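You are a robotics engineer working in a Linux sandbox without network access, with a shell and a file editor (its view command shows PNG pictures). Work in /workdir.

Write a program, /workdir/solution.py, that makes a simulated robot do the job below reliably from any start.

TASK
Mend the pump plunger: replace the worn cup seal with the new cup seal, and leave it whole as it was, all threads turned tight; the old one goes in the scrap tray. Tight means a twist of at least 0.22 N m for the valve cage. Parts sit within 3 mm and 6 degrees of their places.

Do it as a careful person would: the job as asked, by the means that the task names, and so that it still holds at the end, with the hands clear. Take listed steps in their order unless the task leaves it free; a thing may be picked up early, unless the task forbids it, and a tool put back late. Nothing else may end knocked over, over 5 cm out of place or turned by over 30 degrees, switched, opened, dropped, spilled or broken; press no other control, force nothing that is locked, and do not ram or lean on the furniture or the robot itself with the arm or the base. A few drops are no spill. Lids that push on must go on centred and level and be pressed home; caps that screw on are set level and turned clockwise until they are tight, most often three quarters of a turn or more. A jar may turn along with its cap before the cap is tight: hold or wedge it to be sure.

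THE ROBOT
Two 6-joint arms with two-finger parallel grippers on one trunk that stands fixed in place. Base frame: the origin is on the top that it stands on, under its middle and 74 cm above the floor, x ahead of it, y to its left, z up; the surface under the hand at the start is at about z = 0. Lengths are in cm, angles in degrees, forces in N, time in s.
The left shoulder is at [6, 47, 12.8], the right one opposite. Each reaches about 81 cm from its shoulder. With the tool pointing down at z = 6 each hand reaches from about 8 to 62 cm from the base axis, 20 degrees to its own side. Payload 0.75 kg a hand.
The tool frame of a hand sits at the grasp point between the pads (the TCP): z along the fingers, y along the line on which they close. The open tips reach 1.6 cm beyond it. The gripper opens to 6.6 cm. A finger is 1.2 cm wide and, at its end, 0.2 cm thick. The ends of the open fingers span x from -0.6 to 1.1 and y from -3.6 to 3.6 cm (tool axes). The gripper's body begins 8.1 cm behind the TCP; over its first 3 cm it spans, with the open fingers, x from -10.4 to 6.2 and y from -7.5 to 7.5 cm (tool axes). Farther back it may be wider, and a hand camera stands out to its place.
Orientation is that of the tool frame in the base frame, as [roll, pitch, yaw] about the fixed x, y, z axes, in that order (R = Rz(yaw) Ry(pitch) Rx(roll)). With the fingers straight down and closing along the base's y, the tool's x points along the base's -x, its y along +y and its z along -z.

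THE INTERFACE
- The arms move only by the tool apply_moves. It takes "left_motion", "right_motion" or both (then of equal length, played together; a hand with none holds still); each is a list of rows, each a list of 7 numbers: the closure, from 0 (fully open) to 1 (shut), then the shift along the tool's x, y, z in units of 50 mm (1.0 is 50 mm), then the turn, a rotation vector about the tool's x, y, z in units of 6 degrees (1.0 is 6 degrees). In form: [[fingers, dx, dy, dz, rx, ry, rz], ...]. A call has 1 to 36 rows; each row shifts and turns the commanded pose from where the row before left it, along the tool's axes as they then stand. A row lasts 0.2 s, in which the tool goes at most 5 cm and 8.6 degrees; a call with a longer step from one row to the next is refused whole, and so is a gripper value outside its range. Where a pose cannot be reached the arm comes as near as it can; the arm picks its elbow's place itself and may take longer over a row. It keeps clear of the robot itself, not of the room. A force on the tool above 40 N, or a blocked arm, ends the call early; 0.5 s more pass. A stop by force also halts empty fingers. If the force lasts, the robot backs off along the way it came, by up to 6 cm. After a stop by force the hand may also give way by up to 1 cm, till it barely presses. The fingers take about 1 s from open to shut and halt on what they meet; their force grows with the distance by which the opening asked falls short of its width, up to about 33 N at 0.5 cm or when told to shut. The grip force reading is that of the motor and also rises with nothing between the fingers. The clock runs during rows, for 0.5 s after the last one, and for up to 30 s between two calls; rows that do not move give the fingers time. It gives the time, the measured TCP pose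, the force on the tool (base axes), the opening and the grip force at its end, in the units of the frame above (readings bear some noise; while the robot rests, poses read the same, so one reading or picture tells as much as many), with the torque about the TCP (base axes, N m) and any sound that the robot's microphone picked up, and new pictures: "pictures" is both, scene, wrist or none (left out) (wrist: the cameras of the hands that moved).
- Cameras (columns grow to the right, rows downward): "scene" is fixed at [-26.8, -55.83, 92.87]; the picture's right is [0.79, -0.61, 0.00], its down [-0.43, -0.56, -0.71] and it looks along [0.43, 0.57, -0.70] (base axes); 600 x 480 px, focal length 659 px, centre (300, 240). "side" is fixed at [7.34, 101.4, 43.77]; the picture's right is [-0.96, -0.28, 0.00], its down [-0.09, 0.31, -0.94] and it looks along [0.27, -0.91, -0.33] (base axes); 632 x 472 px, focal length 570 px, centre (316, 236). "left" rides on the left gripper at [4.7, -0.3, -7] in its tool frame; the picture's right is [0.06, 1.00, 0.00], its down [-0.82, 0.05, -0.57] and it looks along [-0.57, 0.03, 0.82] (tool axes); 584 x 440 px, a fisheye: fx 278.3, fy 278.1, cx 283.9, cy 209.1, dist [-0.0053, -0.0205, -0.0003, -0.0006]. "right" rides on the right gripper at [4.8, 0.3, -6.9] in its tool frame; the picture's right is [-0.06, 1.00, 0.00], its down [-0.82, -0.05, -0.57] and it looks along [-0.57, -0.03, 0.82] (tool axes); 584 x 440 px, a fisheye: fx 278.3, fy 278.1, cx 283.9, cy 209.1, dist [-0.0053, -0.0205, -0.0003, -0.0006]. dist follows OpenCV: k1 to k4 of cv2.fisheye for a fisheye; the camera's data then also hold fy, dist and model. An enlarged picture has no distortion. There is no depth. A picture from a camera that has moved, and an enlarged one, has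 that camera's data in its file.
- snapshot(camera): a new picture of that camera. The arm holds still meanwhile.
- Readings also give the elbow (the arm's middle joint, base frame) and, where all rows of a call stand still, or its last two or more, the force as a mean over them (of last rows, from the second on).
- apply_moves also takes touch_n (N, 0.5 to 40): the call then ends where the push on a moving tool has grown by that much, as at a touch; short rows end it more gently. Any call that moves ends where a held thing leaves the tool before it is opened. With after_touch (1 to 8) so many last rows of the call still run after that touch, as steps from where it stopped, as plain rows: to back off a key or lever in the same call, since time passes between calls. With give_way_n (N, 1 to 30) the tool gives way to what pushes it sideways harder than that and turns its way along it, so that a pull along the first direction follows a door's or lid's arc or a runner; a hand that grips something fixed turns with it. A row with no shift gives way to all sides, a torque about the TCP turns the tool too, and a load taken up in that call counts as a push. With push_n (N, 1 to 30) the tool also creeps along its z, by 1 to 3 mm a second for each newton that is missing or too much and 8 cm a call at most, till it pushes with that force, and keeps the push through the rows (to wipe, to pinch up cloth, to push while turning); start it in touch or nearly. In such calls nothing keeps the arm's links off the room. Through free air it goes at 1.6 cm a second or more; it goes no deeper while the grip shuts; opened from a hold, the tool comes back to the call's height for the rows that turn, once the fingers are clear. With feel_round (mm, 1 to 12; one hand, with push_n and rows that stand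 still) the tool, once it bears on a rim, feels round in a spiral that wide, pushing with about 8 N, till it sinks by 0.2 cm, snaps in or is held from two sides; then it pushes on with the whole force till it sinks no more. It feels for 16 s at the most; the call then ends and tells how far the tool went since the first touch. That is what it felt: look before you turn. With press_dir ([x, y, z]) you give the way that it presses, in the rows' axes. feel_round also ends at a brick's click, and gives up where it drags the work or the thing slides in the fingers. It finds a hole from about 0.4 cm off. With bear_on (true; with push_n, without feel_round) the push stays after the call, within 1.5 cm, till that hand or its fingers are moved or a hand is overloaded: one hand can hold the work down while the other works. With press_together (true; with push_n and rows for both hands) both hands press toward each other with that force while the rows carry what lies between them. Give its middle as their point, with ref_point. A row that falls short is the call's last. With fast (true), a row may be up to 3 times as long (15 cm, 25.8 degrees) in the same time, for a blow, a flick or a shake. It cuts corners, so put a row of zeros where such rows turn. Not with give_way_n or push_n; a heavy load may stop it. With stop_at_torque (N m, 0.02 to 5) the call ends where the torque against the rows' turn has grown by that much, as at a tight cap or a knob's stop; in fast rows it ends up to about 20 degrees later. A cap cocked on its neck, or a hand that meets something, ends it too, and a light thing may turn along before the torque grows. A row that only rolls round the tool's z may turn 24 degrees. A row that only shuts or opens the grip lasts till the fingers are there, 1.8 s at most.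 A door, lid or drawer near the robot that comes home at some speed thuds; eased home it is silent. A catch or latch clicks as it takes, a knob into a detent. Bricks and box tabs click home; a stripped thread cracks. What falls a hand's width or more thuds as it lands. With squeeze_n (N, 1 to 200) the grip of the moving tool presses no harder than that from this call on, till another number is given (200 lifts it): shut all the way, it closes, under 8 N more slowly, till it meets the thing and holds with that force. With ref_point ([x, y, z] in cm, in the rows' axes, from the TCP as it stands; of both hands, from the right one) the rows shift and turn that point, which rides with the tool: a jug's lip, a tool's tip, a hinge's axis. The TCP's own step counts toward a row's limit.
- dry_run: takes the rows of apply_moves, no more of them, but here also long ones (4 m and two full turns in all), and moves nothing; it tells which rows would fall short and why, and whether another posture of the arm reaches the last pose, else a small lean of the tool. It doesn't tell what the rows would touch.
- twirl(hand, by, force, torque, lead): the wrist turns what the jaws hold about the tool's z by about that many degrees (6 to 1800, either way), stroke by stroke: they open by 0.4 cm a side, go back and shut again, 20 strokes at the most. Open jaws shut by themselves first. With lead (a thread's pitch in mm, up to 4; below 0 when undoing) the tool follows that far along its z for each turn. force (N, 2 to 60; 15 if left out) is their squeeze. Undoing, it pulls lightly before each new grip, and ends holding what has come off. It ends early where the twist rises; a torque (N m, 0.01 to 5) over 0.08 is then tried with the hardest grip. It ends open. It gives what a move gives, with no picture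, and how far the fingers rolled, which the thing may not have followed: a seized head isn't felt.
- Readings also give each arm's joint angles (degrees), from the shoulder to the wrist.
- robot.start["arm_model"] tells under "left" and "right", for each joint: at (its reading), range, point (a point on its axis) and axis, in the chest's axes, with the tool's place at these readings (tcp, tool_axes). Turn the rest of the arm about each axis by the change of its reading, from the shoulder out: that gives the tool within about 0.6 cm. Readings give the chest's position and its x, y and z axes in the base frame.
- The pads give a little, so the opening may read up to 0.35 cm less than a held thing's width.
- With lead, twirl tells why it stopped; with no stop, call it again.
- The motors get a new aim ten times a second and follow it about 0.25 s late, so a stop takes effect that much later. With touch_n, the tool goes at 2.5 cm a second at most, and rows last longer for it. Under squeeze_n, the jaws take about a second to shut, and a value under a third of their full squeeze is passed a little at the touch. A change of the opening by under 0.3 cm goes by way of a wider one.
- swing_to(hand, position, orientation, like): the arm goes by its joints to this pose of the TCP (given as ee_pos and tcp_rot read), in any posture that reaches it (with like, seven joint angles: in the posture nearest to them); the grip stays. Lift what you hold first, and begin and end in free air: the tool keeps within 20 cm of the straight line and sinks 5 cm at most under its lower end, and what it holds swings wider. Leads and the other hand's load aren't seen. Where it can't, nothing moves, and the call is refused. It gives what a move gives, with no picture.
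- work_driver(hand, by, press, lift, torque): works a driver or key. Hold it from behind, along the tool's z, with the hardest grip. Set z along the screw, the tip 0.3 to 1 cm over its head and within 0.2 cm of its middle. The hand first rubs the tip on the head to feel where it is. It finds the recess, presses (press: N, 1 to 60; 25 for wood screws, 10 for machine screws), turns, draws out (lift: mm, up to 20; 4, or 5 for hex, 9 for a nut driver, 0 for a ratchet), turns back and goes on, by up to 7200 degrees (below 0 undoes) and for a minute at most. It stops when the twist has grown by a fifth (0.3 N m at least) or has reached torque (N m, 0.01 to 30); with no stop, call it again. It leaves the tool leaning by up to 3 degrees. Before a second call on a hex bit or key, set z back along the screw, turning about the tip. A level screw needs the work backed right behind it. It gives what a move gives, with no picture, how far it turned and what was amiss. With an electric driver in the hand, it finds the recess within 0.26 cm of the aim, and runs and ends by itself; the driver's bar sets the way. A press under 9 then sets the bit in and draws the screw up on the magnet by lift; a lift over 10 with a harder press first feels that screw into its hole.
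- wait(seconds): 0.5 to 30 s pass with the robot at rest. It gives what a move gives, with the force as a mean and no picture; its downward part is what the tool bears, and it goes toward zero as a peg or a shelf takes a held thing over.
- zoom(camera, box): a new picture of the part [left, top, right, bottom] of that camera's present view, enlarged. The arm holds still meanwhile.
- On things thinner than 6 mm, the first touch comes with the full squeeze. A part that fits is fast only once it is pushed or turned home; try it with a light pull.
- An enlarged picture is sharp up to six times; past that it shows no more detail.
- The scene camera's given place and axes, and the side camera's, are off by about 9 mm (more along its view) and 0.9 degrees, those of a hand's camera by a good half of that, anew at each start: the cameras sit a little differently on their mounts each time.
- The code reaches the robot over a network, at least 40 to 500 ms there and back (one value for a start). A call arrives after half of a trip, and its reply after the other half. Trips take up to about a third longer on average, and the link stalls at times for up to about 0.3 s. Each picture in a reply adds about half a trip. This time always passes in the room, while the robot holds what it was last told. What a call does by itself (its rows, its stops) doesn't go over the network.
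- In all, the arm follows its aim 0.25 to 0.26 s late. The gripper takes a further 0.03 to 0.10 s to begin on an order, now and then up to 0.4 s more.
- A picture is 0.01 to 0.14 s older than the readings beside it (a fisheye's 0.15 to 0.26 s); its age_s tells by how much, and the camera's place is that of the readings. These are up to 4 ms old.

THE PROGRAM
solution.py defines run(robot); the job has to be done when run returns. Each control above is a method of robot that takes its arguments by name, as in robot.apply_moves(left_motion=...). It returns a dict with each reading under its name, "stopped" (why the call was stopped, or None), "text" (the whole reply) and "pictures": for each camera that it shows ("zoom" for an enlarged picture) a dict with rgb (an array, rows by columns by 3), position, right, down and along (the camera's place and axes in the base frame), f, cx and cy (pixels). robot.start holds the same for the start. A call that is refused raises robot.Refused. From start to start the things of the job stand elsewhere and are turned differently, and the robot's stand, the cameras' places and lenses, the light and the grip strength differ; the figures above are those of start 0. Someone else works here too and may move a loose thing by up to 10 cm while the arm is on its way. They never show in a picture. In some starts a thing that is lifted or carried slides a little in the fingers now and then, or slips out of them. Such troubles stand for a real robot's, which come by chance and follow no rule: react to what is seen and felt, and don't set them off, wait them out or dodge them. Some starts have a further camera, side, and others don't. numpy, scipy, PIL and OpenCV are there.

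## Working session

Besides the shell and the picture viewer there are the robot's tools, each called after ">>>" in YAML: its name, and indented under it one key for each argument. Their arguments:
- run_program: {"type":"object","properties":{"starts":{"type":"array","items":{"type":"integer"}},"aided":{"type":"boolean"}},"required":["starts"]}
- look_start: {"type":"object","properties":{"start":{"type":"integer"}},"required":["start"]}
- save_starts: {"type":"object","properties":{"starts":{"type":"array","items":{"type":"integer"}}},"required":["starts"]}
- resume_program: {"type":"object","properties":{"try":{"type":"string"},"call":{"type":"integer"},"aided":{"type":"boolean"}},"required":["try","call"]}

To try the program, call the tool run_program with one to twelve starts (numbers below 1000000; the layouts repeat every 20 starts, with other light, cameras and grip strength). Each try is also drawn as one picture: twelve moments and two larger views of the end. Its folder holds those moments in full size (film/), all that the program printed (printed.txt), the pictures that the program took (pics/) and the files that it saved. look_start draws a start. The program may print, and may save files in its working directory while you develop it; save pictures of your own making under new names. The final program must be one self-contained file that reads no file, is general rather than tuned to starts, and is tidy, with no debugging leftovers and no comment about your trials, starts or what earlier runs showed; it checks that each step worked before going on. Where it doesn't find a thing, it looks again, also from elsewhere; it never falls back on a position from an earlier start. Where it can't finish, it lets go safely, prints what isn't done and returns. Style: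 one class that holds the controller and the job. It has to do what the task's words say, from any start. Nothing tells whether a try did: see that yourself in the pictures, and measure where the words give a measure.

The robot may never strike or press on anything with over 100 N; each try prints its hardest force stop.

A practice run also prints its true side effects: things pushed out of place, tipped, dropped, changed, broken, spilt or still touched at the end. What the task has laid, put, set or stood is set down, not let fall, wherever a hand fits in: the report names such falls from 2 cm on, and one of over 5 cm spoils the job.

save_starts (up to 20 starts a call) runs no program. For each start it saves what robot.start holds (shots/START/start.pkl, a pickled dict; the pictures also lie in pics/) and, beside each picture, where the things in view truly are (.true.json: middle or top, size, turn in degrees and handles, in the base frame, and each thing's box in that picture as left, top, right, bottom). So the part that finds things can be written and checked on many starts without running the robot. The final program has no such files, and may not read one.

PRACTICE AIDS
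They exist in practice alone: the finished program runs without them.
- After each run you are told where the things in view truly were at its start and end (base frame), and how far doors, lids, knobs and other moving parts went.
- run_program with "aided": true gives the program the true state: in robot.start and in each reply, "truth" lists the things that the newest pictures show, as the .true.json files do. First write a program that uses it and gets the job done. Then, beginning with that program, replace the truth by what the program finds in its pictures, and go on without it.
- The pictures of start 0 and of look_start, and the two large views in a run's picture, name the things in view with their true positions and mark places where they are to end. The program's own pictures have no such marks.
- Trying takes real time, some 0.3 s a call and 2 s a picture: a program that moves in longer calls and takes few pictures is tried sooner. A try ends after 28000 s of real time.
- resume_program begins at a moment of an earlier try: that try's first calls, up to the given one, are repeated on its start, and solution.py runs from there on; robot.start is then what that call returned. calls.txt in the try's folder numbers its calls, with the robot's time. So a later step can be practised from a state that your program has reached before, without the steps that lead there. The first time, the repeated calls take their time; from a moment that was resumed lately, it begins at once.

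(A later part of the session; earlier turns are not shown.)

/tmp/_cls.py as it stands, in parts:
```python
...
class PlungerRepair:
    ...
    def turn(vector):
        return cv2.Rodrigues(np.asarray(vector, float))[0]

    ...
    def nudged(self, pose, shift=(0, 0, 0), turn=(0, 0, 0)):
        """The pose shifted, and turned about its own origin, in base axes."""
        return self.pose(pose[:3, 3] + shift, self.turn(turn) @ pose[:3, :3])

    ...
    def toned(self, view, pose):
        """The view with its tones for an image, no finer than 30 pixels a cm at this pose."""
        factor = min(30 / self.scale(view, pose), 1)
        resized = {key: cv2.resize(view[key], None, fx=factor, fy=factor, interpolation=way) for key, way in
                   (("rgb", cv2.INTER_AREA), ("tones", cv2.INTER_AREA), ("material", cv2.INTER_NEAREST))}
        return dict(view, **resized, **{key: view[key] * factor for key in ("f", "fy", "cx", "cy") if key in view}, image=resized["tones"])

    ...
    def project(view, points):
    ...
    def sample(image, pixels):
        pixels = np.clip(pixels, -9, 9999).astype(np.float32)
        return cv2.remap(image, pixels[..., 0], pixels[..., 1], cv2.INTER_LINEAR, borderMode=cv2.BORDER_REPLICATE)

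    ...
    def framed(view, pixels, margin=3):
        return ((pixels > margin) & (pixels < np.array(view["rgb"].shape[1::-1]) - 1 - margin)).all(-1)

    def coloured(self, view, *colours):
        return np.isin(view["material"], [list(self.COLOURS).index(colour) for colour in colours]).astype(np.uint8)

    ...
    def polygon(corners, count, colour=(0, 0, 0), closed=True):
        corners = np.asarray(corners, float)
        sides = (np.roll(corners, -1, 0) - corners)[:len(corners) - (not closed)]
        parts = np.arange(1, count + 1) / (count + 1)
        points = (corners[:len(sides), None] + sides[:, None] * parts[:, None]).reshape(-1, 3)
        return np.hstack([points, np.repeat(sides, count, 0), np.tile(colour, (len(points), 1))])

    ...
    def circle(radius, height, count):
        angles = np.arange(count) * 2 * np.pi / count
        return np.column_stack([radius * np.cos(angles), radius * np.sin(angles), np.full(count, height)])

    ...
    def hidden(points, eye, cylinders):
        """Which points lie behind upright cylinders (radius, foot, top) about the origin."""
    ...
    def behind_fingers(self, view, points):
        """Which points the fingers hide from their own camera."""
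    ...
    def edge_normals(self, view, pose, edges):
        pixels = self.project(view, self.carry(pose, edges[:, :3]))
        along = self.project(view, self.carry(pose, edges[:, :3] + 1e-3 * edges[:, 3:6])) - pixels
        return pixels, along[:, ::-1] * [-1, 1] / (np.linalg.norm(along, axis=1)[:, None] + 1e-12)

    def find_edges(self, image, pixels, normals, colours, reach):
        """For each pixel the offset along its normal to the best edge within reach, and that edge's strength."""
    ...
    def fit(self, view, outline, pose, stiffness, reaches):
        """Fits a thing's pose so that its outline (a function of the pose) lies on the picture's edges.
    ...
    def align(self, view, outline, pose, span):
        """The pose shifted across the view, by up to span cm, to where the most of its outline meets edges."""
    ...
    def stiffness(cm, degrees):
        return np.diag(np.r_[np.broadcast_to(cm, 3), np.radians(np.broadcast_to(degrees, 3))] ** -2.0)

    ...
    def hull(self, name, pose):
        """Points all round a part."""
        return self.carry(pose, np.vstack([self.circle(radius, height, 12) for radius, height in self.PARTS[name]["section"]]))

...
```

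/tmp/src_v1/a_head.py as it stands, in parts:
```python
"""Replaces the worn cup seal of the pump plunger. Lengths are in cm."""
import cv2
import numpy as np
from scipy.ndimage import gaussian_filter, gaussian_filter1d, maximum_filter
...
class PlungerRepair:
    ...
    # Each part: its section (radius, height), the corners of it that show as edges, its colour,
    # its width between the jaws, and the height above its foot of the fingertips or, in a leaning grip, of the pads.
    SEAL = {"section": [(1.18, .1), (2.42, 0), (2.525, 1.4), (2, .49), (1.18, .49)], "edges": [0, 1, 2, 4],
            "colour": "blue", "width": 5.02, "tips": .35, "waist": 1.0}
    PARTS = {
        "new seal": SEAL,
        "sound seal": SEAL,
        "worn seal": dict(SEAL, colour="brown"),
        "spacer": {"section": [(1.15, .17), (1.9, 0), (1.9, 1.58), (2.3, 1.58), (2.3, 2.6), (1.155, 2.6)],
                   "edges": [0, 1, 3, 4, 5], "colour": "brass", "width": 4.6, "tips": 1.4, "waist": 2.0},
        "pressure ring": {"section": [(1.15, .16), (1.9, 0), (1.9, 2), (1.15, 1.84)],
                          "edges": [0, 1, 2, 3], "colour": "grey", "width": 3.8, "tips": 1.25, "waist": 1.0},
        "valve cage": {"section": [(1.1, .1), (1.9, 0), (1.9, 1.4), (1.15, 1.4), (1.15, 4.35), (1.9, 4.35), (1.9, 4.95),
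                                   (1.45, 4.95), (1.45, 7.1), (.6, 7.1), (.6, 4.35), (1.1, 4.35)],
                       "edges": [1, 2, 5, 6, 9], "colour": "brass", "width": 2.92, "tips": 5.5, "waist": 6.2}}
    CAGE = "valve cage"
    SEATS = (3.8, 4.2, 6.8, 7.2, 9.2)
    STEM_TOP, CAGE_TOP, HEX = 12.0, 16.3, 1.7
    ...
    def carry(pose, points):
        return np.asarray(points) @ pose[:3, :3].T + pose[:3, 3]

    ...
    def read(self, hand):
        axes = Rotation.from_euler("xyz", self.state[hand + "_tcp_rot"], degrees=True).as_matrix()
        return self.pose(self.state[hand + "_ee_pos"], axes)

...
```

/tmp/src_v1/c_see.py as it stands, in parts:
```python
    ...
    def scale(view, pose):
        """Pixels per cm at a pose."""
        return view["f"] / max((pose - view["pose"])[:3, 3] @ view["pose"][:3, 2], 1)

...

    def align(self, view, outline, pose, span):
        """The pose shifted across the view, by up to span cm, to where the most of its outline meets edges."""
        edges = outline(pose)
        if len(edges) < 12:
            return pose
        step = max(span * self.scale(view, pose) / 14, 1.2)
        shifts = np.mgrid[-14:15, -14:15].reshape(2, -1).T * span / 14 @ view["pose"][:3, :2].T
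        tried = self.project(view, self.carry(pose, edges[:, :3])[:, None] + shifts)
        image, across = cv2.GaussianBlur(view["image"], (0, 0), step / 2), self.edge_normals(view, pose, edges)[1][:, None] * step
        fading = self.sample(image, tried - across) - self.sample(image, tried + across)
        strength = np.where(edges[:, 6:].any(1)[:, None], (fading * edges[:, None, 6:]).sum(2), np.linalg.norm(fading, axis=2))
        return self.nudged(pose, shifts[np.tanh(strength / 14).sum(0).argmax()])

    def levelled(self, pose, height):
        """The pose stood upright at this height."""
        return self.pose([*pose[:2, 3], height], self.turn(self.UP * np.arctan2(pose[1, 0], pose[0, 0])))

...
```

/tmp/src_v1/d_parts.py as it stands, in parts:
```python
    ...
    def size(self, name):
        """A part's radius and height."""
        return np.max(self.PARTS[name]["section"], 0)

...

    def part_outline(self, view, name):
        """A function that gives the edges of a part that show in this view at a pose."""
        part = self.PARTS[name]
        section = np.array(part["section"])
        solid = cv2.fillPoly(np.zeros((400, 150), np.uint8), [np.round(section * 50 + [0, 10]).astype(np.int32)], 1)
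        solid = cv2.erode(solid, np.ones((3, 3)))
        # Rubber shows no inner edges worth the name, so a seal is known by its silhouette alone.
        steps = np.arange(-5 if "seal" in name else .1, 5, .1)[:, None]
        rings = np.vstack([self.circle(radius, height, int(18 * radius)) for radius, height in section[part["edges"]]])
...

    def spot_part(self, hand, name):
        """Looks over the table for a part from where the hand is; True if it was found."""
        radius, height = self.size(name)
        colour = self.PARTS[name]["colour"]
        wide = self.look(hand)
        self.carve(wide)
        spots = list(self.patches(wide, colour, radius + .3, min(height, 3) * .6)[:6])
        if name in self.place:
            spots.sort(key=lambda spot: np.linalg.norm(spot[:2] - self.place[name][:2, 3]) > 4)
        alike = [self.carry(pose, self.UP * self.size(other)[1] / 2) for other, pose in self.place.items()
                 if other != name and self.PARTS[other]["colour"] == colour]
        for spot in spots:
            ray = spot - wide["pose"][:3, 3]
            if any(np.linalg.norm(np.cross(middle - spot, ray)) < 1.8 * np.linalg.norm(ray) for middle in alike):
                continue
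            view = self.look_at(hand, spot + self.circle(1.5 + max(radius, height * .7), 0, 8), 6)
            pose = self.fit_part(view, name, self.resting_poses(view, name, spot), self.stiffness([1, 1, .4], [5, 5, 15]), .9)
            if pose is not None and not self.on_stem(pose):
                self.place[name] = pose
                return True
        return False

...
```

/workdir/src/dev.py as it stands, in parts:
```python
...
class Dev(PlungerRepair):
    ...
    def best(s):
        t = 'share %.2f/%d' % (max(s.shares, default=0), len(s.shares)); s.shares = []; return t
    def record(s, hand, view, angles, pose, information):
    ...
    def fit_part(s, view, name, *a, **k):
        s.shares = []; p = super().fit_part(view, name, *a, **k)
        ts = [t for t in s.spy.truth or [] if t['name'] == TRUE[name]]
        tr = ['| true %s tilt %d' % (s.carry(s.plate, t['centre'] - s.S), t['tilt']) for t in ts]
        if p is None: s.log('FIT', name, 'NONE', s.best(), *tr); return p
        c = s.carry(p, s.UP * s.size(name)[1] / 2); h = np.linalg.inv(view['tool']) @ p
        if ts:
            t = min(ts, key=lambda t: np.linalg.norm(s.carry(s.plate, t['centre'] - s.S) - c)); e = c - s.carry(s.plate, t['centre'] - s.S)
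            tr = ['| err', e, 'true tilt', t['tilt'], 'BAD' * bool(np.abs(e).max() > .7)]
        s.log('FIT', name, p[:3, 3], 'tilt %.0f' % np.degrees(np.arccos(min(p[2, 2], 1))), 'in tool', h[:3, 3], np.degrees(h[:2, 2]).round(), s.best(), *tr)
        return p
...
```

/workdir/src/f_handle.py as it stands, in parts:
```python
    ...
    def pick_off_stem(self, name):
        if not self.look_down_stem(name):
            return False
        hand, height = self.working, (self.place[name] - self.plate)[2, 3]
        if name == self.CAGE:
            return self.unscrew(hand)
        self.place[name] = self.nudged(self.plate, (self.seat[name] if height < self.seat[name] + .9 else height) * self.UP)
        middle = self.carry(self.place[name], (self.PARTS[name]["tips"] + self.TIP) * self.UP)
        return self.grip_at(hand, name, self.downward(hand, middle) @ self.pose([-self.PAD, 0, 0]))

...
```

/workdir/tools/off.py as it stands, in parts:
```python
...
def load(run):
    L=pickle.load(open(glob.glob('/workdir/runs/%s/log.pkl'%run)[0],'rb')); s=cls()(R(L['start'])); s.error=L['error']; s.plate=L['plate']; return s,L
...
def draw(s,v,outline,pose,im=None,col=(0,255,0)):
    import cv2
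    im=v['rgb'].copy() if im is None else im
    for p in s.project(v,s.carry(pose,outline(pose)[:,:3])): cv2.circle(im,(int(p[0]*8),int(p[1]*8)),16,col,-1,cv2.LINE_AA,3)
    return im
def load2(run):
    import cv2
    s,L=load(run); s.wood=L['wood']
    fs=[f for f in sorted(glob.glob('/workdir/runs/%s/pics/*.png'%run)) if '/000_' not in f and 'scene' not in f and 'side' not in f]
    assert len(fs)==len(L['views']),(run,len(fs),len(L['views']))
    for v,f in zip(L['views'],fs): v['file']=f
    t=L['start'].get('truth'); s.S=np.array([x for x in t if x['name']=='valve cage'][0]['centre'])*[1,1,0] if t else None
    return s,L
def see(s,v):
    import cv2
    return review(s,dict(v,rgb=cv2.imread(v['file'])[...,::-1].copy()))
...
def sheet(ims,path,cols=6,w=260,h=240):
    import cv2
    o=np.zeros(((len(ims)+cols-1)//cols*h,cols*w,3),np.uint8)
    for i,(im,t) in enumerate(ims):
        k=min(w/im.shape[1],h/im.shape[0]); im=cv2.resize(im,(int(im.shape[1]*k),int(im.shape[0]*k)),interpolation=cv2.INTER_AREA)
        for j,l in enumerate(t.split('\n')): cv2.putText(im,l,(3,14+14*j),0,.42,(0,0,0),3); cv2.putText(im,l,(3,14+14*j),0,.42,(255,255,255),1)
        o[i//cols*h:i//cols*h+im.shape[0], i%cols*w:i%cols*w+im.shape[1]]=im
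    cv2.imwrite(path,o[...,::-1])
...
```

```bash
cd /workdir && python3 - <<'E'
p='src/d_parts.py'; t=open(p).read()
a=t.index('    def part_outline'); b=t.index('    def spot_part')
new='''    def in_sight(self, view, name, pose, points, behind=-.1):
        """Which of a part's own points show past the stem, the fingers and the part itself, taken from so far behind them."""
        section = np.round(np.multiply(self.PARTS[name]["section"], 50) + [0, 10]).astype(np.int32)
        solid = cv2.erode(cv2.fillPoly(np.zeros((400, 150), np.uint8), [section], 1), np.ones((3, 3)))
        rays = self.carry(np.linalg.inv(pose), view["pose"][:3, 3]) - points
        passed = points[:, None] + (rays / np.linalg.norm(rays, axis=1)[:, None])[:, None] * np.arange(-behind, 5, .1)[:, None]
        rows = np.clip(passed[..., 2] * 50 + 10.5, 0, 399).astype(int)
        columns = np.minimum(np.hypot(passed[..., 0], passed[..., 1]) * 50 + .5, 149).astype(int)
        points, foot = self.carry(pose, points), self.plate[:3, 3]
        behind_stem = self.hidden(points - foot, view["pose"][:3, 3] - foot, [(1.03, self.SEATS[0], self.STEM_TOP - .3)])
        return ~(solid[rows, columns].any(1) | behind_stem | self.behind_fingers(view, points))

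    def part_outline(self, view, name, pose):
        """The edges of a part that show in this view."""
        section, eye = np.array(self.PARTS[name]["section"]), self.carry(np.linalg.inv(pose), view["pose"][:3, 3])
        rings = np.vstack([self.circle(radius, height, int(18 * radius)) for radius, height in section[self.PARTS[name]["edges"]]])
        edges = [np.hstack([rings, np.cross(self.UP, rings), np.zeros_like(rings)])]
        if name == self.CAGE and pose[2, 2] > .7:
            edges.append(self.polygon(self.circle(self.HEX, self.size(name)[1], 6), 8))
        for low, high in zip(section, section[1:]):
            if min(low[0], high[0]) > 1.8 and high[1] > low[1] + .5 and np.hypot(*eye[:2]) > 3 * low[0]:
                for side in (1, -1):
                    angle = np.arctan2(eye[1], eye[0]) + side * np.arccos(low[0] / np.hypot(*eye[:2]))
                    ends = [[radius * np.cos(angle), radius * np.sin(angle), height] for radius, height in (low, high)]
                    edges.append(self.polygon(ends, 3, closed=False))
        edges = np.vstack(edges)
        # Rubber shows no sharp inner edges, so a seal is fitted by its silhouette alone.
        return edges[self.in_sight(view, name, pose, edges[:, :3], 5 if "seal" in name else -.1)]

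    def colour_share(self, view, name, pose):
        """How much of a part's visible surface has its colour."""
        section = np.pad(self.PARTS[name]["section"], ((0, 0), (0, 1)))
        points = np.vstack([self.circle(radius, height, 16) for radius, height in self.polygon(section, 2)[:, :2]])
        pixels = self.project(view, self.carry(pose, points))
        shown = self.in_sight(view, name, pose, points) & self.framed(view, pixels)
        return self.sample(self.coloured(view, self.PARTS[name]["colour"]), pixels[None])[0, shown].sum() / max(shown.sum(), 1)

    def shading(self, view, name, pose):
        eye = self.carry(np.linalg.inv(pose), view["pose"][:3, 3])
        spokes = np.array([self.circle(radius, self.size(name)[1] * (eye[2] > 0), 24) for radius in np.arange(1.6, 2.4, .1)])
        pixels = self.project(view, self.carry(pose, spokes))
        whole = self.sample(self.coloured(view, self.PARTS[name]["colour"]), pixels).all(0)
        return eye[2] / np.linalg.norm(eye), np.median(np.ptp(self.sample(view["tones"], pixels)[:, whole, 0], axis=0)) if whole.any() else -1, whole.mean()

    def fit_part(self, view, name, guesses, stiffness, enough=2.0):
        """The best fit of a part from these guesses, or None if none has its edges and its colour."""
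        outline, view = partial(self.part_outline, view, name), self.toned(view, guesses[0])
        if "seal" in name:
            view["image"] = view["image"] * np.float32([.2, 1, 2])
        best, least = None, .55
        self.tried = []
        for guess in guesses:
            pose, _, share = self.fit(view, outline, self.align(view, outline, guess, 1.0), stiffness, (7, 4, 3, 2))
            self.tried.append((pose, share, self.colour_share(view, name, pose), len(outline(pose)), self.shading(view, name, pose)))
            if share > least and self.colour_share(view, name, pose) > .25:
                best, least = pose, share
            if least > enough:
                break
        return best

    def resting_poses(self, view, name, middle):
        """The ways in which a part seen in the direction of this point may stand, lie or lean on the table."""
        radius, height = self.size(name)
        eye, poses = view["pose"][:3, 3], []
        for tilt in np.radians([0, 180, 90, 70, 20, 160, 45, 135, 112]):
            for yaw in np.linspace(0, 2 * np.pi, int(16 * np.sin(tilt) + 1.5), endpoint=False):
                for spin in (0, .35, .7) if name == self.CAGE and tilt == 0 else (0,):
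                    axes = Rotation.from_euler("yz", [tilt, yaw + spin]).as_matrix()
                    level = radius * np.sin(tilt) + height / 2 * abs(np.cos(tilt))
                    centre = eye + (middle - eye) * (eye[2] - level) / (eye[2] - middle[2])
                    poses.append(self.pose(centre - axes[:, 2] * height / 2, axes))
        return poses

'''
t=t[:a]+new+t[b:]
open(p,'w').write(t)
p='src/a_head.py'; t=open(p).read()
t=t.replace('import cv2\n','from functools import partial\n\nimport cv2\n',1)
open(p,'w').write(t)
E
cat > /tmp/b4.py <<'E'
# general search on every zoom of a fallen part; stores all hypotheses
import sys,time; sys.path.insert(0,'/workdir/tools')
from off import *
from multiprocessing import Pool
def job(run):
    s,L=load2(run); res=[]; rng=np.random.default_rng(1)
    for v in L['views']:
        if 'case' in v and v['case'][3]=='zoom':
            name,c,tilt,_=v['case']; w=see(s,v); t=time.time()
            if np.hypot(*(c-s.plate[:3,3])[:2])<1: continue
            px=s.project(w,c+s.circle(2.5,0,8))
            if not s.framed(w,px).all() or s.behind_fingers(w,c+s.circle(2.,0,8)).mean()>.2: continue
            s.fit_part(w,name,s.resting_poses(w,name,c+rng.normal(0,.3,3)),s.stiffness([1,1,.4],12))
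            res.append((run,v['n'],name,c,tilt,s.tried,time.time()-t,w['pose'][:3,3]))
    return res
if __name__=='__main__':
    import cv2; cv2.setNumThreads(1)
    res=sum(Pool(2).map(job,[r.split('/')[-1] for r in sorted(glob.glob('/workdir/runs/012_*'))],1),[])
    pickle.dump(res,open('/tmp/b4.pkl','wb')); print(len(res),np.mean([r[6] for r in res]),len(res[0][5]))
E
cat > /tmp/b5.py <<'E'
import pickle,numpy as np
np.set_printoptions(precision=2,suppress=True,linewidth=200)
H={'valve cage':7.1,'spacer':2.6,'pressure ring':2}
res=pickle.load(open('/tmp/b4.pkl','rb')); n=0
for run,k,name,c,tilt,tried,t,eye in res:
    def ok(x):
        p=x[0]; tl=np.degrees(np.arccos(np.clip(p[2,2],-1,1))); e=p[:3,3]+p[:3,2]*H.get(name,1.4)/2-c
        d=abs(tl-tilt) if 'ring' not in name else min(abs(tl-tilt),abs(180-tl-tilt))
        return d<12 and np.linalg.norm(e)<1.3
    def f(x): return 'tilt %3d sh %.2f col %.2f n%d'%(np.degrees(np.arccos(np.clip(x[0][2,2],-1,1))),x[1],x[2],x[3])+(' shade %s'%np.array(x[4]) if 'seal' in name else '')
    key=lambda x:x[1]
    good=[x for x in tried if ok(x)]; bad=[x for x in tried if not ok(x)]
    g=max(good,key=key) if good else None; b=max(bad,key=key)
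    if g is None or key(g)<key(b)+.02 or g[1]<.7:
        n+=1; print(run[9:],k,name[:8],tilt,'d%.0f'%np.linalg.norm(eye-c),'| G',f(g) if g else None,'| B',f(b))
print(n,len(res))
E
OMP_NUM_THREADS=1 timeout 560 python3 /tmp/b4.py && python3 /tmp/b5.py
```

```text
168 1.668947092124394 89
0 109 valve ca 91 d30 | G tilt  86 sh 0.43 col 0.79 n109 | B tilt 134 sh 0.34 col 0.53 n101
0 112 valve ca 91 d29 | G tilt  90 sh 0.46 col 0.66 n106 | B tilt 162 sh 0.37 col 0.64 n97
0 115 valve ca 91 d24 | G tilt  88 sh 0.39 col 0.63 n106 | B tilt   0 sh 0.39 col 0.56 n92
0 232 spacer 75 d27 | G tilt  71 sh 0.38 col 0.48 n112 | B tilt  45 sh 0.39 col 0.63 n106
0 235 spacer 75 d29 | G tilt  71 sh 0.44 col 0.50 n110 | B tilt   4 sh 0.39 col 0.59 n84
0 238 spacer 75 d24 | G tilt  68 sh 0.32 col 0.64 n110 | B tilt  87 sh 0.40 col 0.77 n94
1 90 valve ca 91 d38 | G tilt  87 sh 0.62 col 0.88 n110 | B tilt 110 sh 0.39 col 0.76 n103
1 93 valve ca 91 d29 | G tilt  88 sh 0.54 col 0.66 n104 | B tilt  73 sh 0.44 col 0.50 n100
1 96 valve ca 91 d28 | G tilt  83 sh 0.53 col 0.37 n105 | B tilt  91 sh 0.40 col 0.45 n102
1 146 pressure 90 d28 | G tilt  90 sh 0.64 col 0.19 n77 | B tilt  72 sh 0.39 col 0.62 n58
1 149 pressure 90 d29 | G tilt  92 sh 0.67 col 0.50 n58 | B tilt  74 sh 0.27 col 0.13 n71
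1 257 spacer 180 d28 | G tilt 169 sh 0.65 col 0.76 n122 | B tilt 160 sh 0.61 col 0.95 n121
1 263 spacer 180 d26 | G tilt 178 sh 0.66 col 0.61 n121 | B tilt  18 sh 0.59 col 0.51 n102
10 86 valve ca 91 d30 | G tilt  89 sh 0.62 col 0.76 n110 | B tilt 112 sh 0.44 col 0.62 n106
10 89 valve ca 91 d31 | G tilt  92 sh 0.60 col 0.86 n109 | B tilt 112 sh 0.44 col 0.70 n107
10 92 valve ca 91 d24 | G tilt  88 sh 0.55 col 0.65 n109 | B tilt  20 sh 0.37 col 0.55 n123
10 175 sound se 85 d30 | G tilt  85 sh 0.52 col 0.84 n53 shade [-0.1   3.59  0.54] | B tilt 109 sh 0.47 col 0.83 n54 shade [-0.08  3.8   0.54]
11 91 valve ca 91 d30 | G tilt  92 sh 0.62 col 0.69 n112 | B tilt  18 sh 0.32 col 0.76 n149
11 94 valve ca 91 d25 | G tilt  88 sh 0.52 col 0.56 n109 | B tilt 109 sh 0.39 col 0.67 n110
11 180 spacer 180 d26 | G tilt 179 sh 0.30 col 0.90 n122 | B tilt   3 sh 0.68 col 0.94 n98
2 90 valve ca 91 d33 | G tilt  91 sh 0.66 col 0.68 n111 | B tilt  72 sh 0.47 col 0.68 n97
2 93 valve ca 91 d30 | G tilt  92 sh 0.57 col 0.69 n109 | B tilt 158 sh 0.36 col 0.65 n62
2 96 valve ca 91 d29 | G tilt  90 sh 0.51 col 0.62 n104 | B tilt  77 sh 0.38 col 0.55 n111
3 109 valve ca 91 d30 | G tilt  92 sh 0.41 col 0.74 n110 | B tilt  18 sh 0.33 col 0.54 n128
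3 112 valve ca 91 d25 | G tilt  88 sh 0.39 col 0.51 n105 | B tilt 179 sh 0.38 col 0.71 n77
3 221 spacer 180 d36 | G tilt 177 sh 0.61 col 0.96 n117 | B tilt 167 sh 0.52 col 0.93 n115
3 224 spacer 180 d32 | G tilt 178 sh 0.41 col 0.88 n121 | B tilt 162 sh 0.64 col 0.90 n127
3 227 spacer 180 d37 | G tilt 178 sh 0.51 col 0.87 n127 | B tilt 160 sh 0.62 col 0.93 n128
4 90 valve ca 91 d36 | G tilt  92 sh 0.59 col 0.84 n113 | B tilt  45 sh 0.42 col 0.71 n128
4 93 valve ca 91 d30 | G tilt  89 sh 0.39 col 0.64 n102 | B tilt 160 sh 0.40 col 0.62 n98
4 96 valve ca 91 d25 | G tilt  88 sh 0.39 col 0.47 n108 | B tilt   2 sh 0.45 col 0.53 n92
4 180 sound se 85 d64 | G tilt  85 sh 0.76 col 0.84 n75 shade [-0.57  3.51  1.  ] | B tilt  54 sh 0.81 col 0.94 n70 shade [0.58 2.86 0.79]
4 228 spacer 180 d30 | G tilt 168 sh 0.55 col 0.77 n120 | B tilt 157 sh 0.66 col 0.92 n121
4 234 spacer 180 d26 | G tilt 178 sh 0.64 col 0.63 n120 | B tilt 160 sh 0.61 col 0.51 n120
5 92 valve ca 180 d28 | G tilt 179 sh 0.74 col 0.79 n100 | B tilt 160 sh 0.77 col 0.94 n55
5 141 pressure 180 d31 | G tilt   0 sh 0.96 col 0.53 n78 | B tilt  13 sh 0.95 col 0.69 n75
5 167 sound se 57 d26 | G tilt  67 sh 0.26 col 0.71 n53 shade [0.21 3.23 0.67] | B tilt  86 sh 0.54 col 0.94 n55 shade [-0.29  7.65  0.88]
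5 224 spacer 75 d30 | G tilt  71 sh 0.67 col 0.47 n112 | B tilt 108 sh 0.40 col 0.53 n107
8 90 valve ca 91 d33 | G tilt  89 sh 0.65 col 0.64 n106 | B tilt  48 sh 0.58 col 0.38 n103
8 93 valve ca 91 d29 | G tilt  90 sh 0.58 col 0.71 n96 | B tilt  19 sh 0.36 col 0.66 n141
8 96 valve ca 91 d24 | G tilt  90 sh 0.41 col 0.76 n111 | B tilt 160 sh 0.36 col 0.65 n73
9 87 valve ca 91 d43 | G tilt  93 sh 0.44 col 0.74 n111 | B tilt 160 sh 0.38 col 0.55 n103
9 90 valve ca 91 d31 | G tilt  89 sh 0.37 col 0.65 n104 | B tilt 111 sh 0.47 col 0.62 n97
9 93 valve ca 91 d25 | G tilt  90 sh 0.50 col 0.53 n106 | B tilt  70 sh 0.41 col 0.68 n101
9 188 spacer 180 d28 | G tilt 179 sh 0.78 col 0.76 n119 | B tilt   1 sh 0.79 col 0.66 n84
45 168
```

```bash
cd /workdir && cat > /tmp/b6.py <<'E'
import sys; sys.path.insert(0,'/workdir/tools')
from off import *
from functools import partial
res={(r[0][9:],r[1]):r for r in pickle.load(open('/tmp/b4.pkl','rb'))}; ims=[]
for a in sys.argv[1:]:
    r,k=a.split(':'); run,k,name,c,tilt,tried,t,eye=res[r,int(k)]
    s,L=load2(run); w=see(s,[v for v in L['views'] if v['n']==k][0])
    x=max([x for x in tried if abs(np.degrees(np.arccos(np.clip(x[0][2,2],-1,1)))-tilt)<12],key=lambda x:x[1]*x[2])
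    im=draw(s,w,partial(s.part_outline,w,name),x[0]); px=s.project(w,s.hull(name,x[0])); lo=np.maximum(px.min(0)-30,0).astype(int); hi=(px.max(0)+30).astype(int)
    ims.append((np.ascontiguousarray(im[lo[1]:hi[1],lo[0]:hi[0]]),a+' %.2f'%x[1]))
sheet(ims,'/tmp/a.png',4,400,380)
E
python3 /tmp/b6.py 0:109 0:115 10:86 9:93 0:232 0:238 1:257 4:228
```

```text
(no output)
```

View /tmp/a.png

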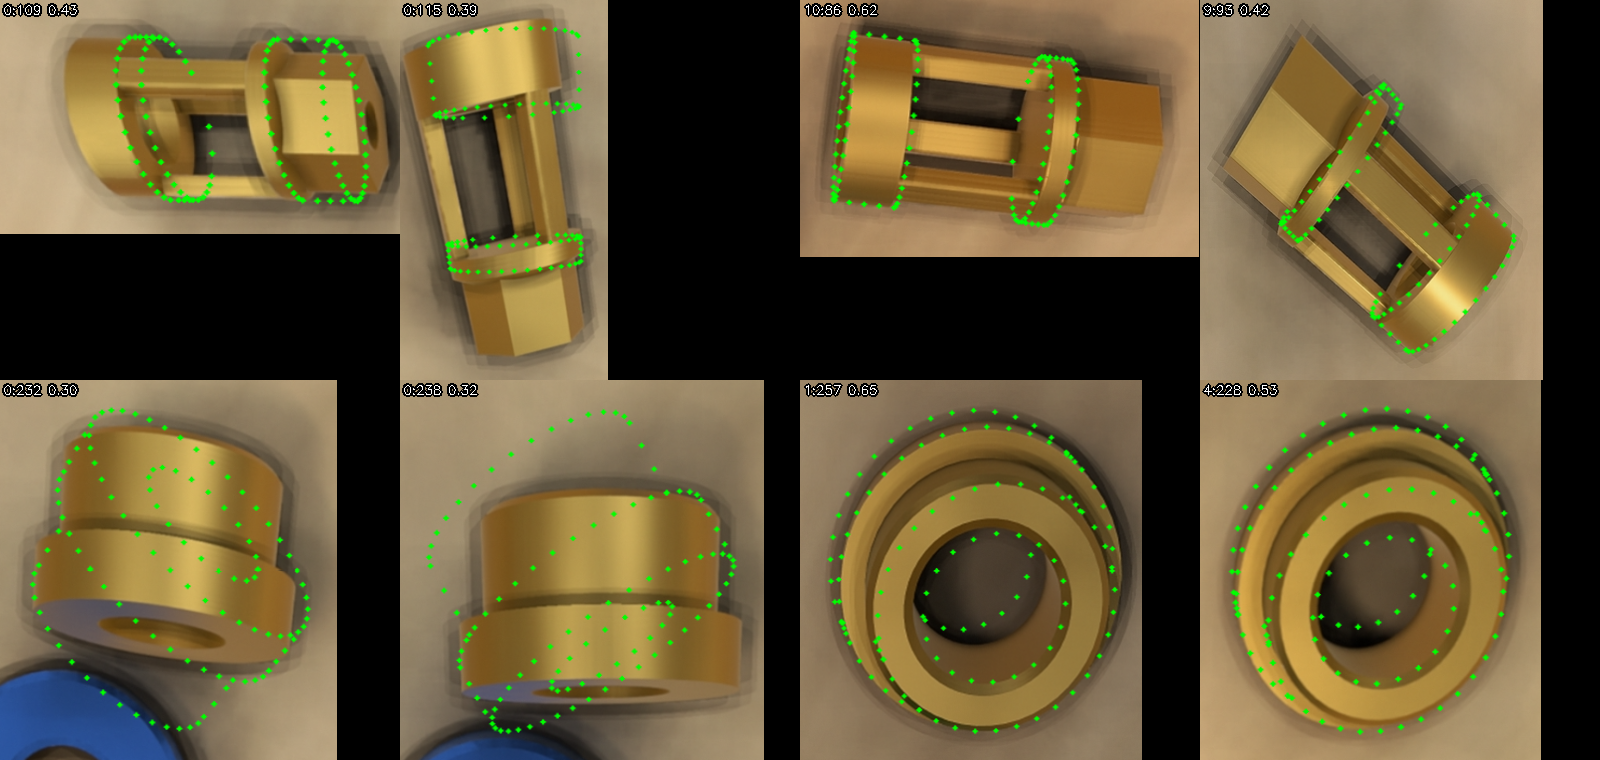

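```bash
cd /workdir && cat > /tmp/b7.py <<'E'
import sys; sys.path.insert(0,'/workdir/tools')
from off import *
from functools import partial
from scipy.optimize import least_squares
res={(r[0][9:],r[1]):r for r in pickle.load(open('/tmp/b4.pkl','rb'))}; ims=[]
def spacer(q): return dict(section=[(1.15,.16),(q[0],0),(q[1],0),(q[1],q[2]),(2.3,q[2]),(2.3,2.6),(1.155,2.6)],edges=[1,2,3,4,5,6])
def cage(q): return dict(section=[(q[0],0),(1.9,0),(1.9,q[1]),(q[0],q[1]),(q[0],q[2]),(1.9,q[2]),(1.9,q[3]),(1.45,q[3]),(1.45,7.1),(.6,7.1),(.6,q[2]),(q[0]-.02,q[2])],edges=[0,1,2,5,6,9])
def ring(q): return dict(section=[(1.15,.16),(q[0],0),(1.9,0),(1.9,2),(q[0],2),(1.15,1.84)],edges=[1,2,3,4])
for a in sys.argv[1:]:
    r,k=a.split(':'); run,k,name,c,tilt,tried,t,eye=res[r,int(k)]
    s,L=load2(run); w0=see(s,[v for v in L['views'] if v['n']==k][0])
    mk,q={'spacer':(spacer,[1.3,1.9,1.4]),'valve cage':(cage,[1.1,1.5,4.5,4.95]),'pressure ring':(ring,[1.3])}[name]
    s.PARTS[name].update(mk(q))
    gs=[g for g in s.resting_poses(w0,name,c) if abs(np.degrees(np.arccos(np.clip(g[2,2],-1,1)))-tilt)<8]
    gs=gs+[s.pose(c)@s.pose(axes=s.turn([0,0,.2]))@s.pose(-c)@g for g in gs]
    w=s.toned(w0,gs[0]); ol=partial(s.part_outline,w,name)
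    fits=[s.fit(w,ol,g2,s.stiffness([1,1,.4],[5,5,15]),(10,7,4,3,2)) for g in gs for g2 in (g,s.align(w,ol,g,.7))]
    p=max(fits,key=lambda f:f[2]*s.colour_share(w,name,f[0]))[0]
    for it in range(5):
        sec=np.array(s.PARTS[name]['section']); E=s.PARTS[name]['edges']; cnt=[int(30*r) for r,h in sec[E]]
        def pts(q): return np.vstack([s.circle(r,h,n) for (r,h),n in zip(np.array(mk(q)['section'])[E],cnt)])
        P=pts(q); m=s.in_sight(w,name,p,P); ed=np.hstack([P,np.cross(s.UP,P),0*P])[m]
        px,nm=s.edge_normals(w,p,ed); off,st=s.find_edges(w['image'],px,nm,ed[:,6:],4); tg=(px*nm).sum(1)+off
        f=lambda x:np.r_[((s.project(w,s.carry(s.nudged(p,x[:3],x[3:6]),pts(x[6:])[m]))*nm).sum(1)-tg)*(st>2),(x[6:]-q)*3]
        x=least_squares(f,np.r_[np.zeros(6),q],loss='cauchy',f_scale=.7).x; p=s.nudged(p,x[:3],x[3:6]); q=x[6:]; s.PARTS[name].update(mk(q))
    p,_,sh=s.fit(w,ol,p,s.stiffness(1,10),(3,2))
    print(a,name,tilt,q,'share %.2f'%sh,'tilt %.0f'%np.degrees(np.arccos(np.clip(p[2,2],-1,1))),s.carry(p,s.UP*s.size(name)[1]/2)-c)
    im=draw(s,w0,partial(s.part_outline,w0,name),p); px=s.project(w0,s.hull(name,p)); lo=np.maximum(px.min(0)-30,0).astype(int); hi=(px.max(0)+30).astype(int)
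    ims.append((np.ascontiguousarray(im[lo[1]:hi[1],lo[0]:hi[0]]),a+' %.2f'%sh))
sheet(ims,'/tmp/a.png',6,280,260)
E
python3 /tmp/b7.py 0:109 0:115 10:86 9:93 8:96 3:112 11:94 0:232 0:235 0:238 5:224 1:257 4:228 11:180 1:146 1:149 8:112 10:126
```

```text
0:109 valve cage 91 [1.1  1.32 4.49 5.01] share 0.80 tilt 90 [0.15 0.11 0.32]
0:115 valve cage 91 [1.1  1.52 4.39 4.88] share 0.67 tilt 90 [0.15 0.06 0.59]
10:86 valve cage 91 [1.33 1.53 4.4  4.91] share 0.68 tilt 90 [-0.2   0.2   0.49]
9:93 valve cage 91 [1.1  1.27 4.39 4.89] share 0.69 tilt 91 [-0.15  0.15  0.66]
8:96 valve cage 91 [1.1  1.3  4.5  5.01] share 0.75 tilt 90 [-0.02 -0.01  0.03]
3:112 valve cage 91 [1.87 1.56 4.4  4.88] share 0.60 tilt 89 [-0.12 -0.03  0.59]
11:94 valve cage 91 [1.1  1.47 4.47 4.98] share 0.71 tilt 91 [-0.06 -0.12  0.13]
0:232 spacer 75 [1.3  1.79 1.44] share 0.85 tilt 74 [ 0.04 -0.01  0.02]
0:235 spacer 75 [1.3  1.74 1.45] share 0.86 tilt 74 [-0.01  0.02  0.09]
0:238 spacer 75 [1.3  1.74 1.6 ] share 0.95 tilt 74 [0.03 0.03 0.1 ]
5:224 spacer 75 [1.3  1.89 1.46] share 0.61 tilt 78 [ 0.38 -0.65  1.64]
1:257 spacer 180 [1.3  1.89 1.65] share 0.95 tilt 179 [-0.04  0.1   0.22]
4:228 spacer 180 [1.3  1.89 1.66] share 0.93 tilt 179 [-0.11 -0.08  0.3 ]
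11:180 spacer 180 [1.3  1.89 1.51] share 0.93 tilt 179 [-0.06 -0.07  0.06]
1:146 pressure ring 90 [1.32] share 0.88 tilt 90 [0.05 0.03 0.01]
1:149 pressure ring 90 [1.3] share 0.83 tilt 90 [ 0.01 -0.01  0.11]
8:112 pressure ring 90 [1.41] share 0.33 tilt 85 [ 0.6   0.12 -0.85]
10:126 pressure ring 180 [1.3] share 0.00 tilt 175 [-3.56  3.3  25.89]
```

View /tmp/a.png

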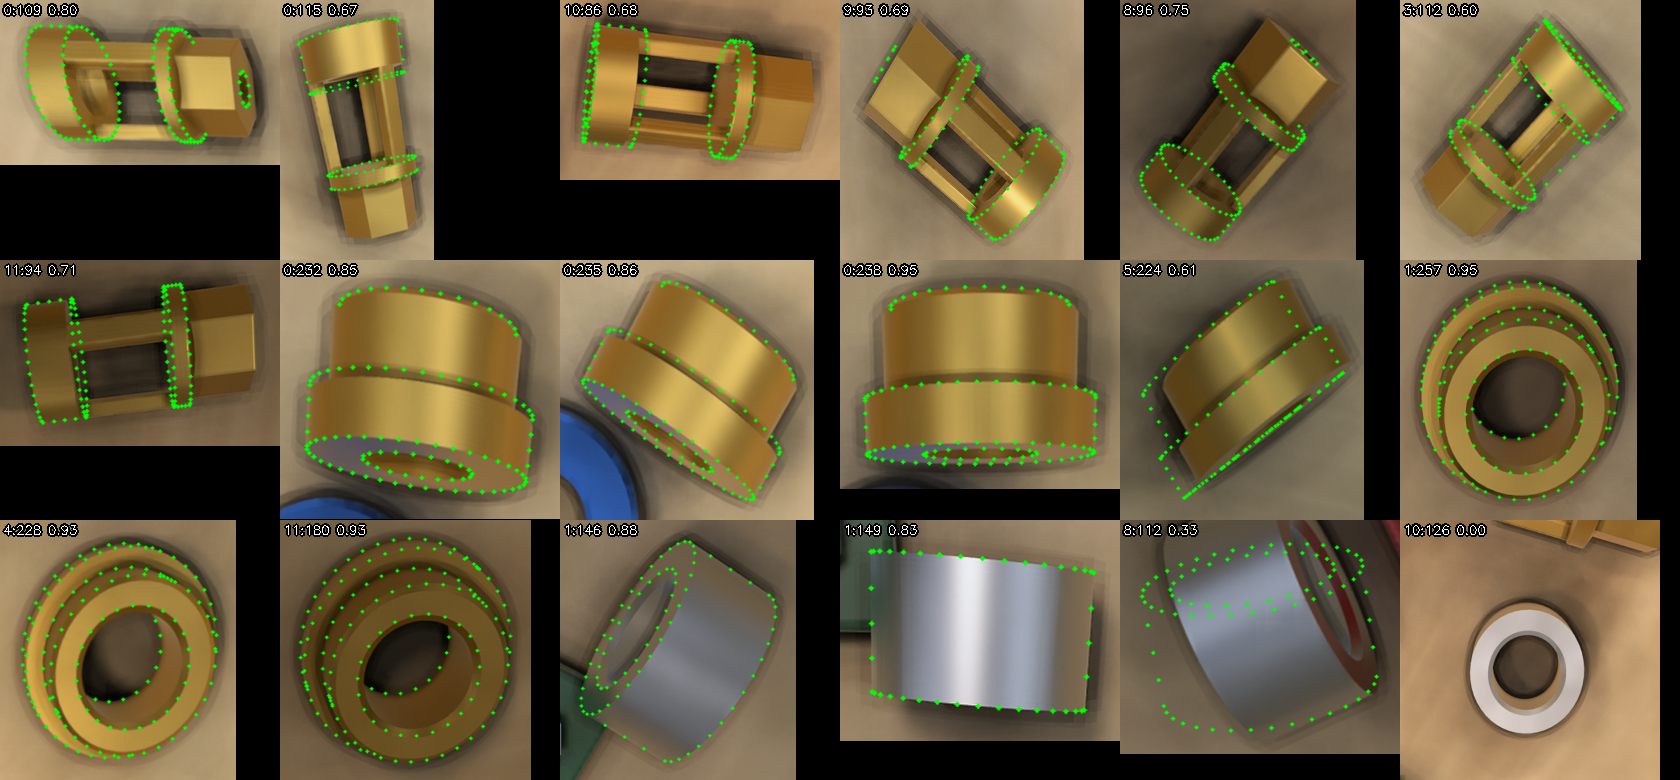

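```bash
cd /workdir && grep -n "align" src/[a-g]_*.py && python3 - <<'E'
p='src/c_see.py'; t=open(p).read()
a=t.index('    def align'); b=t.index('    def levelled')
t=t[:a]+t[b:]
open(p,'w').write(t)
p='src/a_head.py'; t=open(p).read()
t=t.replace('''[(1.15, .17), (1.9, 0), (1.9, 1.58), (2.3, 1.58), (2.3, 2.6), (1.155, 2.6)],
                   "edges": [0, 1, 3, 4, 5]''','''[(1.15, .16), (1.3, 0), (1.89, 0), (1.89, 1.58), (2.3, 1.58), (2.3, 2.6), (1.155, 2.6)],
                   "edges": [1, 2, 4, 5, 6]''')
t=t.replace('4.35','4.45')
open(p,'w').write(t)
p='src/d_parts.py'; t=open(p).read()
a=t.index('    def colour_share'); b=t.index('    def shading')
t=t[:a]+'''    def colour_share(self, view, name, pose, shifts=((0, 0, 0),)):
        """How much of a part's visible surface has its colour, for each of these shifts of it."""
        section = np.pad(self.PARTS[name]["section"], ((0, 0), (0, 1)))
        points = np.vstack([self.circle(radius, height, 16) for radius, height in self.polygon(section, 2)[:, :2]])
        shown = self.in_sight(view, name, pose, points) & self.framed(view, self.project(view, self.carry(pose, points)))
        pixels = self.project(view, self.carry(pose, points)[:, None] + shifts)
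        return shown @ self.sample(np.float32(self.coloured(view, self.PARTS[name]["colour"])), pixels) / max(shown.sum(), 1)

    def align(self, view, name, pose, span):
        """The pose shifted across the view, by up to span cm, to where the part meets the most edges and its colour."""
        edges = self.part_outline(view, name, pose)
        if len(edges) < 12:
            return pose
        step = max(span * self.scale(view, pose) / 14, 1.2)
        shifts = np.mgrid[-14:15, -14:15].reshape(2, -1).T * span / 14 @ view["pose"][:3, :2].T
        tried = self.project(view, self.carry(pose, edges[:, :3])[:, None] + shifts)
        image, across = cv2.GaussianBlur(view["image"], (0, 0), step / 2), self.edge_normals(view, pose, edges)[1][:, None] * step
        strength = np.linalg.norm(self.sample(image, tried - across) - self.sample(image, tried + across), axis=2)
        return self.nudged(pose, shifts[(np.tanh(strength / 14).mean(0) + self.colour_share(view, name, pose, shifts)).argmax()])

'''+t[b:]
t=t.replace("def fit_part(self, view, name, guesses, stiffness, enough=2.0):","def fit_part(self, view, name, guesses, stiffness, enough=2.0, span=1.0):")
t=t.replace("self.align(view, outline, guess, 1.0)","self.align(view, name, guess, span)")
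t=t.replace('''        if name == self.CAGE and pose[2, 2] > .7:
''','''        if name == self.CAGE:
''')
t=t.replace('''                for spin in (0, .35, .7) if name == self.CAGE and tilt == 0 else (0,):
                    axes = Rotation.from_euler("yz", [tilt, yaw + spin]).as_matrix()''','''                for spin in (0, .35, .7) if name == self.CAGE else (0,):
                    axes = Rotation.from_euler("zyz", [spin, tilt, yaw]).as_matrix()''')
t=t.replace("[0, 180, 90, 70, 20, 160, 45, 135, 112]","[0, 180, 90, 75, 15, 165, 105, 35, 55, 145, 125]").replace("int(16 * np.sin(tilt) + 1.5)","int(20 * np.sin(tilt) + 1.5)")
open(p,'w').write(t)
E
sed -i 's/s.stiffness(\[1,1,.4\],12))/s.stiffness([1,1,.4],6),span=2.2)/; s/rng.normal(0,.3,3)/rng.normal(0,.7,3)*[1,1,0]/' /tmp/b4.py
OMP_NUM_THREADS=1 timeout 570 python3 /tmp/b4.py && python3 /tmp/b5.py
```

```text
src/c_see.py:214:    def align(self, view, outline, pose, span):
src/d_parts.py:67:            pose, _, share = self.fit(view, outline, self.align(view, outline, guess, 1.0), stiffness, (7, 4, 3, 2))
168 5.988164941469829 399
0 112 valve ca 91 d29 | G tilt  92 sh 0.62 col 0.70 n127 | B tilt  78 sh 0.37 col 0.76 n153
0 115 valve ca 91 d24 | G tilt  92 sh 0.57 col 0.62 n129 | B tilt 107 sh 0.35 col 0.78 n133
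0 232 spacer 75 d27 | G tilt  86 sh 0.38 col 0.87 n72 | B tilt   3 sh 0.39 col 0.62 n74
0 238 spacer 75 d24 | G tilt  77 sh 0.49 col 0.68 n110 | B tilt  87 sh 0.49 col 0.62 n117
1 90 valve ca 91 d38 | G tilt  89 sh 0.59 col 0.89 n152 | B tilt  40 sh 0.44 col 0.50 n152
1 93 valve ca 91 d29 | G tilt  87 sh 0.44 col 0.71 n122 | B tilt 107 sh 0.35 col 0.64 n136
1 96 valve ca 91 d28 | G tilt  89 sh 0.43 col 0.63 n130 | B tilt   3 sh 0.51 col 0.63 n92
1 149 pressure 90 d29 | G tilt  87 sh 0.66 col 0.62 n58 | B tilt  76 sh 0.28 col 0.57 n71
1 152 pressure 90 d25 | G tilt  99 sh 0.53 col 0.38 n58 | B tilt 106 sh 0.45 col 0.53 n56
1 257 spacer 180 d28 | G tilt 178 sh 0.61 col 0.89 n128 | B tilt 154 sh 0.61 col 0.85 n125
10 86 valve ca 91 d30 | G tilt  90 sh 0.52 col 0.79 n134 | B tilt 164 sh 0.38 col 0.66 n80
10 89 valve ca 91 d31 | G tilt  91 sh 0.70 col 0.87 n154 | B tilt  35 sh 0.41 col 0.74 n137
10 92 valve ca 91 d24 | G tilt  89 sh 0.52 col 0.66 n128 | B tilt 167 sh 0.38 col 0.66 n76
10 129 pressure 180 d31 | G tilt   2 sh 0.88 col 0.52 n85 | B tilt  14 sh 0.91 col 0.66 n76
10 132 pressure 180 d26 | G tilt 175 sh 0.89 col 0.53 n85 | B tilt  13 sh 0.88 col 0.67 n75
10 178 sound se 85 d35 | G tilt  85 sh 0.74 col 1.00 n53 shade [0.25 5.79 0.79] | B tilt  95 sh 0.72 col 1.00 n53 shade [-0.22  6.23  0.67]
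11 94 valve ca 91 d25 | G tilt  90 sh 0.55 col 0.58 n126 | B tilt 167 sh 0.40 col 0.67 n58
11 177 spacer 180 d31 | G tilt 178 sh 0.74 col 0.85 n130 | B tilt   6 sh 0.73 col 0.73 n90
11 180 spacer 180 d26 | G tilt 169 sh 0.48 col 0.83 n121 | B tilt 166 sh 0.61 col 0.98 n120
11 252 new seal 71 d29 | G tilt  72 sh 0.45 col 0.86 n63 shade [-0.01  3.25  0.21] | B tilt 107 sh 0.84 col 0.86 n73 shade [ 0.05 -1.    0.  ]
2 93 valve ca 91 d30 | G tilt  91 sh 0.47 col 0.78 n153 | B tilt 103 sh 0.35 col 0.84 n127
2 96 valve ca 91 d29 | G tilt  92 sh 0.43 col 0.65 n127 | B tilt  88 sh 0.37 col 0.64 n129
3 112 valve ca 91 d25 | G tilt  89 sh 0.56 col 0.78 n132 | B tilt  91 sh 0.43 col 0.54 n124
3 221 spacer 180 d36 | G tilt 177 sh 0.48 col 0.95 n120 | B tilt  78 sh 0.56 col 0.95 n104
3 224 spacer 180 d32 | G tilt 176 sh 0.55 col 0.85 n131 | B tilt   3 sh 0.72 col 0.62 n72
3 227 spacer 180 d37 | G tilt 179 sh 0.48 col 0.91 n134 | B tilt   5 sh 0.69 col 0.84 n91
4 93 valve ca 91 d30 | G tilt  90 sh 0.55 col 0.65 n131 | B tilt  92 sh 0.41 col 0.40 n154
4 96 valve ca 91 d25 | G tilt  89 sh 0.55 col 0.64 n114 | B tilt 103 sh 0.38 col 0.68 n132
4 180 sound se 85 d64 | G tilt  85 sh 0.76 col 0.87 n74 shade [-0.57  3.8   1.  ] | B tilt  54 sh 0.82 col 0.96 n70 shade [0.58 2.6  0.75]
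4 228 spacer 180 d30 | G tilt 168 sh 0.46 col 0.84 n124 | B tilt   9 sh 0.71 col 0.81 n66
5 138 pressure 180 d29 | G tilt   8 sh 0.86 col 0.58 n72 | B tilt 167 sh 0.89 col 0.68 n76
5 141 pressure 180 d31 | G tilt 172 sh 0.85 col 0.57 n74 | B tilt  12 sh 0.91 col 0.70 n75
5 224 spacer 75 d30 | G tilt  76 sh 0.61 col 0.72 n111 | B tilt 102 sh 0.39 col 0.69 n118
5 227 spacer 75 d25 | G tilt  76 sh 0.54 col 0.77 n112 | B tilt 103 sh 0.47 col 0.70 n118
8 90 valve ca 91 d33 | G tilt  89 sh 0.51 col 0.68 n108 | B tilt  88 sh 0.39 col 0.67 n90
8 93 valve ca 91 d29 | G tilt  92 sh 0.55 col 0.74 n129 | B tilt 178 sh 0.34 col 0.63 n94
8 96 valve ca 91 d24 | G tilt  91 sh 0.44 col 0.78 n155 | B tilt  16 sh 0.40 col 0.76 n92
8 112 pressure 90 d29 | G tilt  86 sh 0.57 col 0.35 n70 | B tilt  31 sh 0.42 col 0.36 n78
8 115 pressure 90 d29 | G tilt  91 sh 0.58 col 0.22 n78 | B tilt 104 sh 0.49 col 0.62 n58
8 118 pressure 90 d24 | G tilt  84 sh 0.58 col 0.35 n74 | B tilt 104 sh 0.52 col 0.60 n50
8 183 spacer 180 d32 | G tilt 179 sh 0.51 col 0.98 n124 | B tilt  34 sh 0.62 col 0.81 n84
8 204 worn sea 45 d28 | G tilt  47 sh 0.61 col 0.96 n63 shade [0.36 6.62 0.92] | B tilt  88 sh 0.60 col 0.96 n63 shade [-0.33 19.53  0.62]
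9 90 valve ca 91 d31 | G tilt  89 sh 0.58 col 0.71 n133 | B tilt 165 sh 0.47 col 0.72 n72
9 188 spacer 180 d28 | G tilt 177 sh 0.73 col 0.81 n124 | B tilt   1 sh 0.72 col 0.64 n75
44 168/tmp/b5.py:10: DeprecationWarning: Conversion of an array with ndim > 0 to a scalar is deprecated, and will error in future. Ensure you extract a single element from your array before performing this operation. (Deprecated NumPy 1.25.)
  def f(x): return 'tilt %3d sh %.2f col %.2f n%d'%(np.degrees(np.arccos(np.clip(x[0][2,2],-1,1))),x[1],x[2],x[3])+(' shade %s'%np.array(x[4]) if 'seal' in name else '')
```

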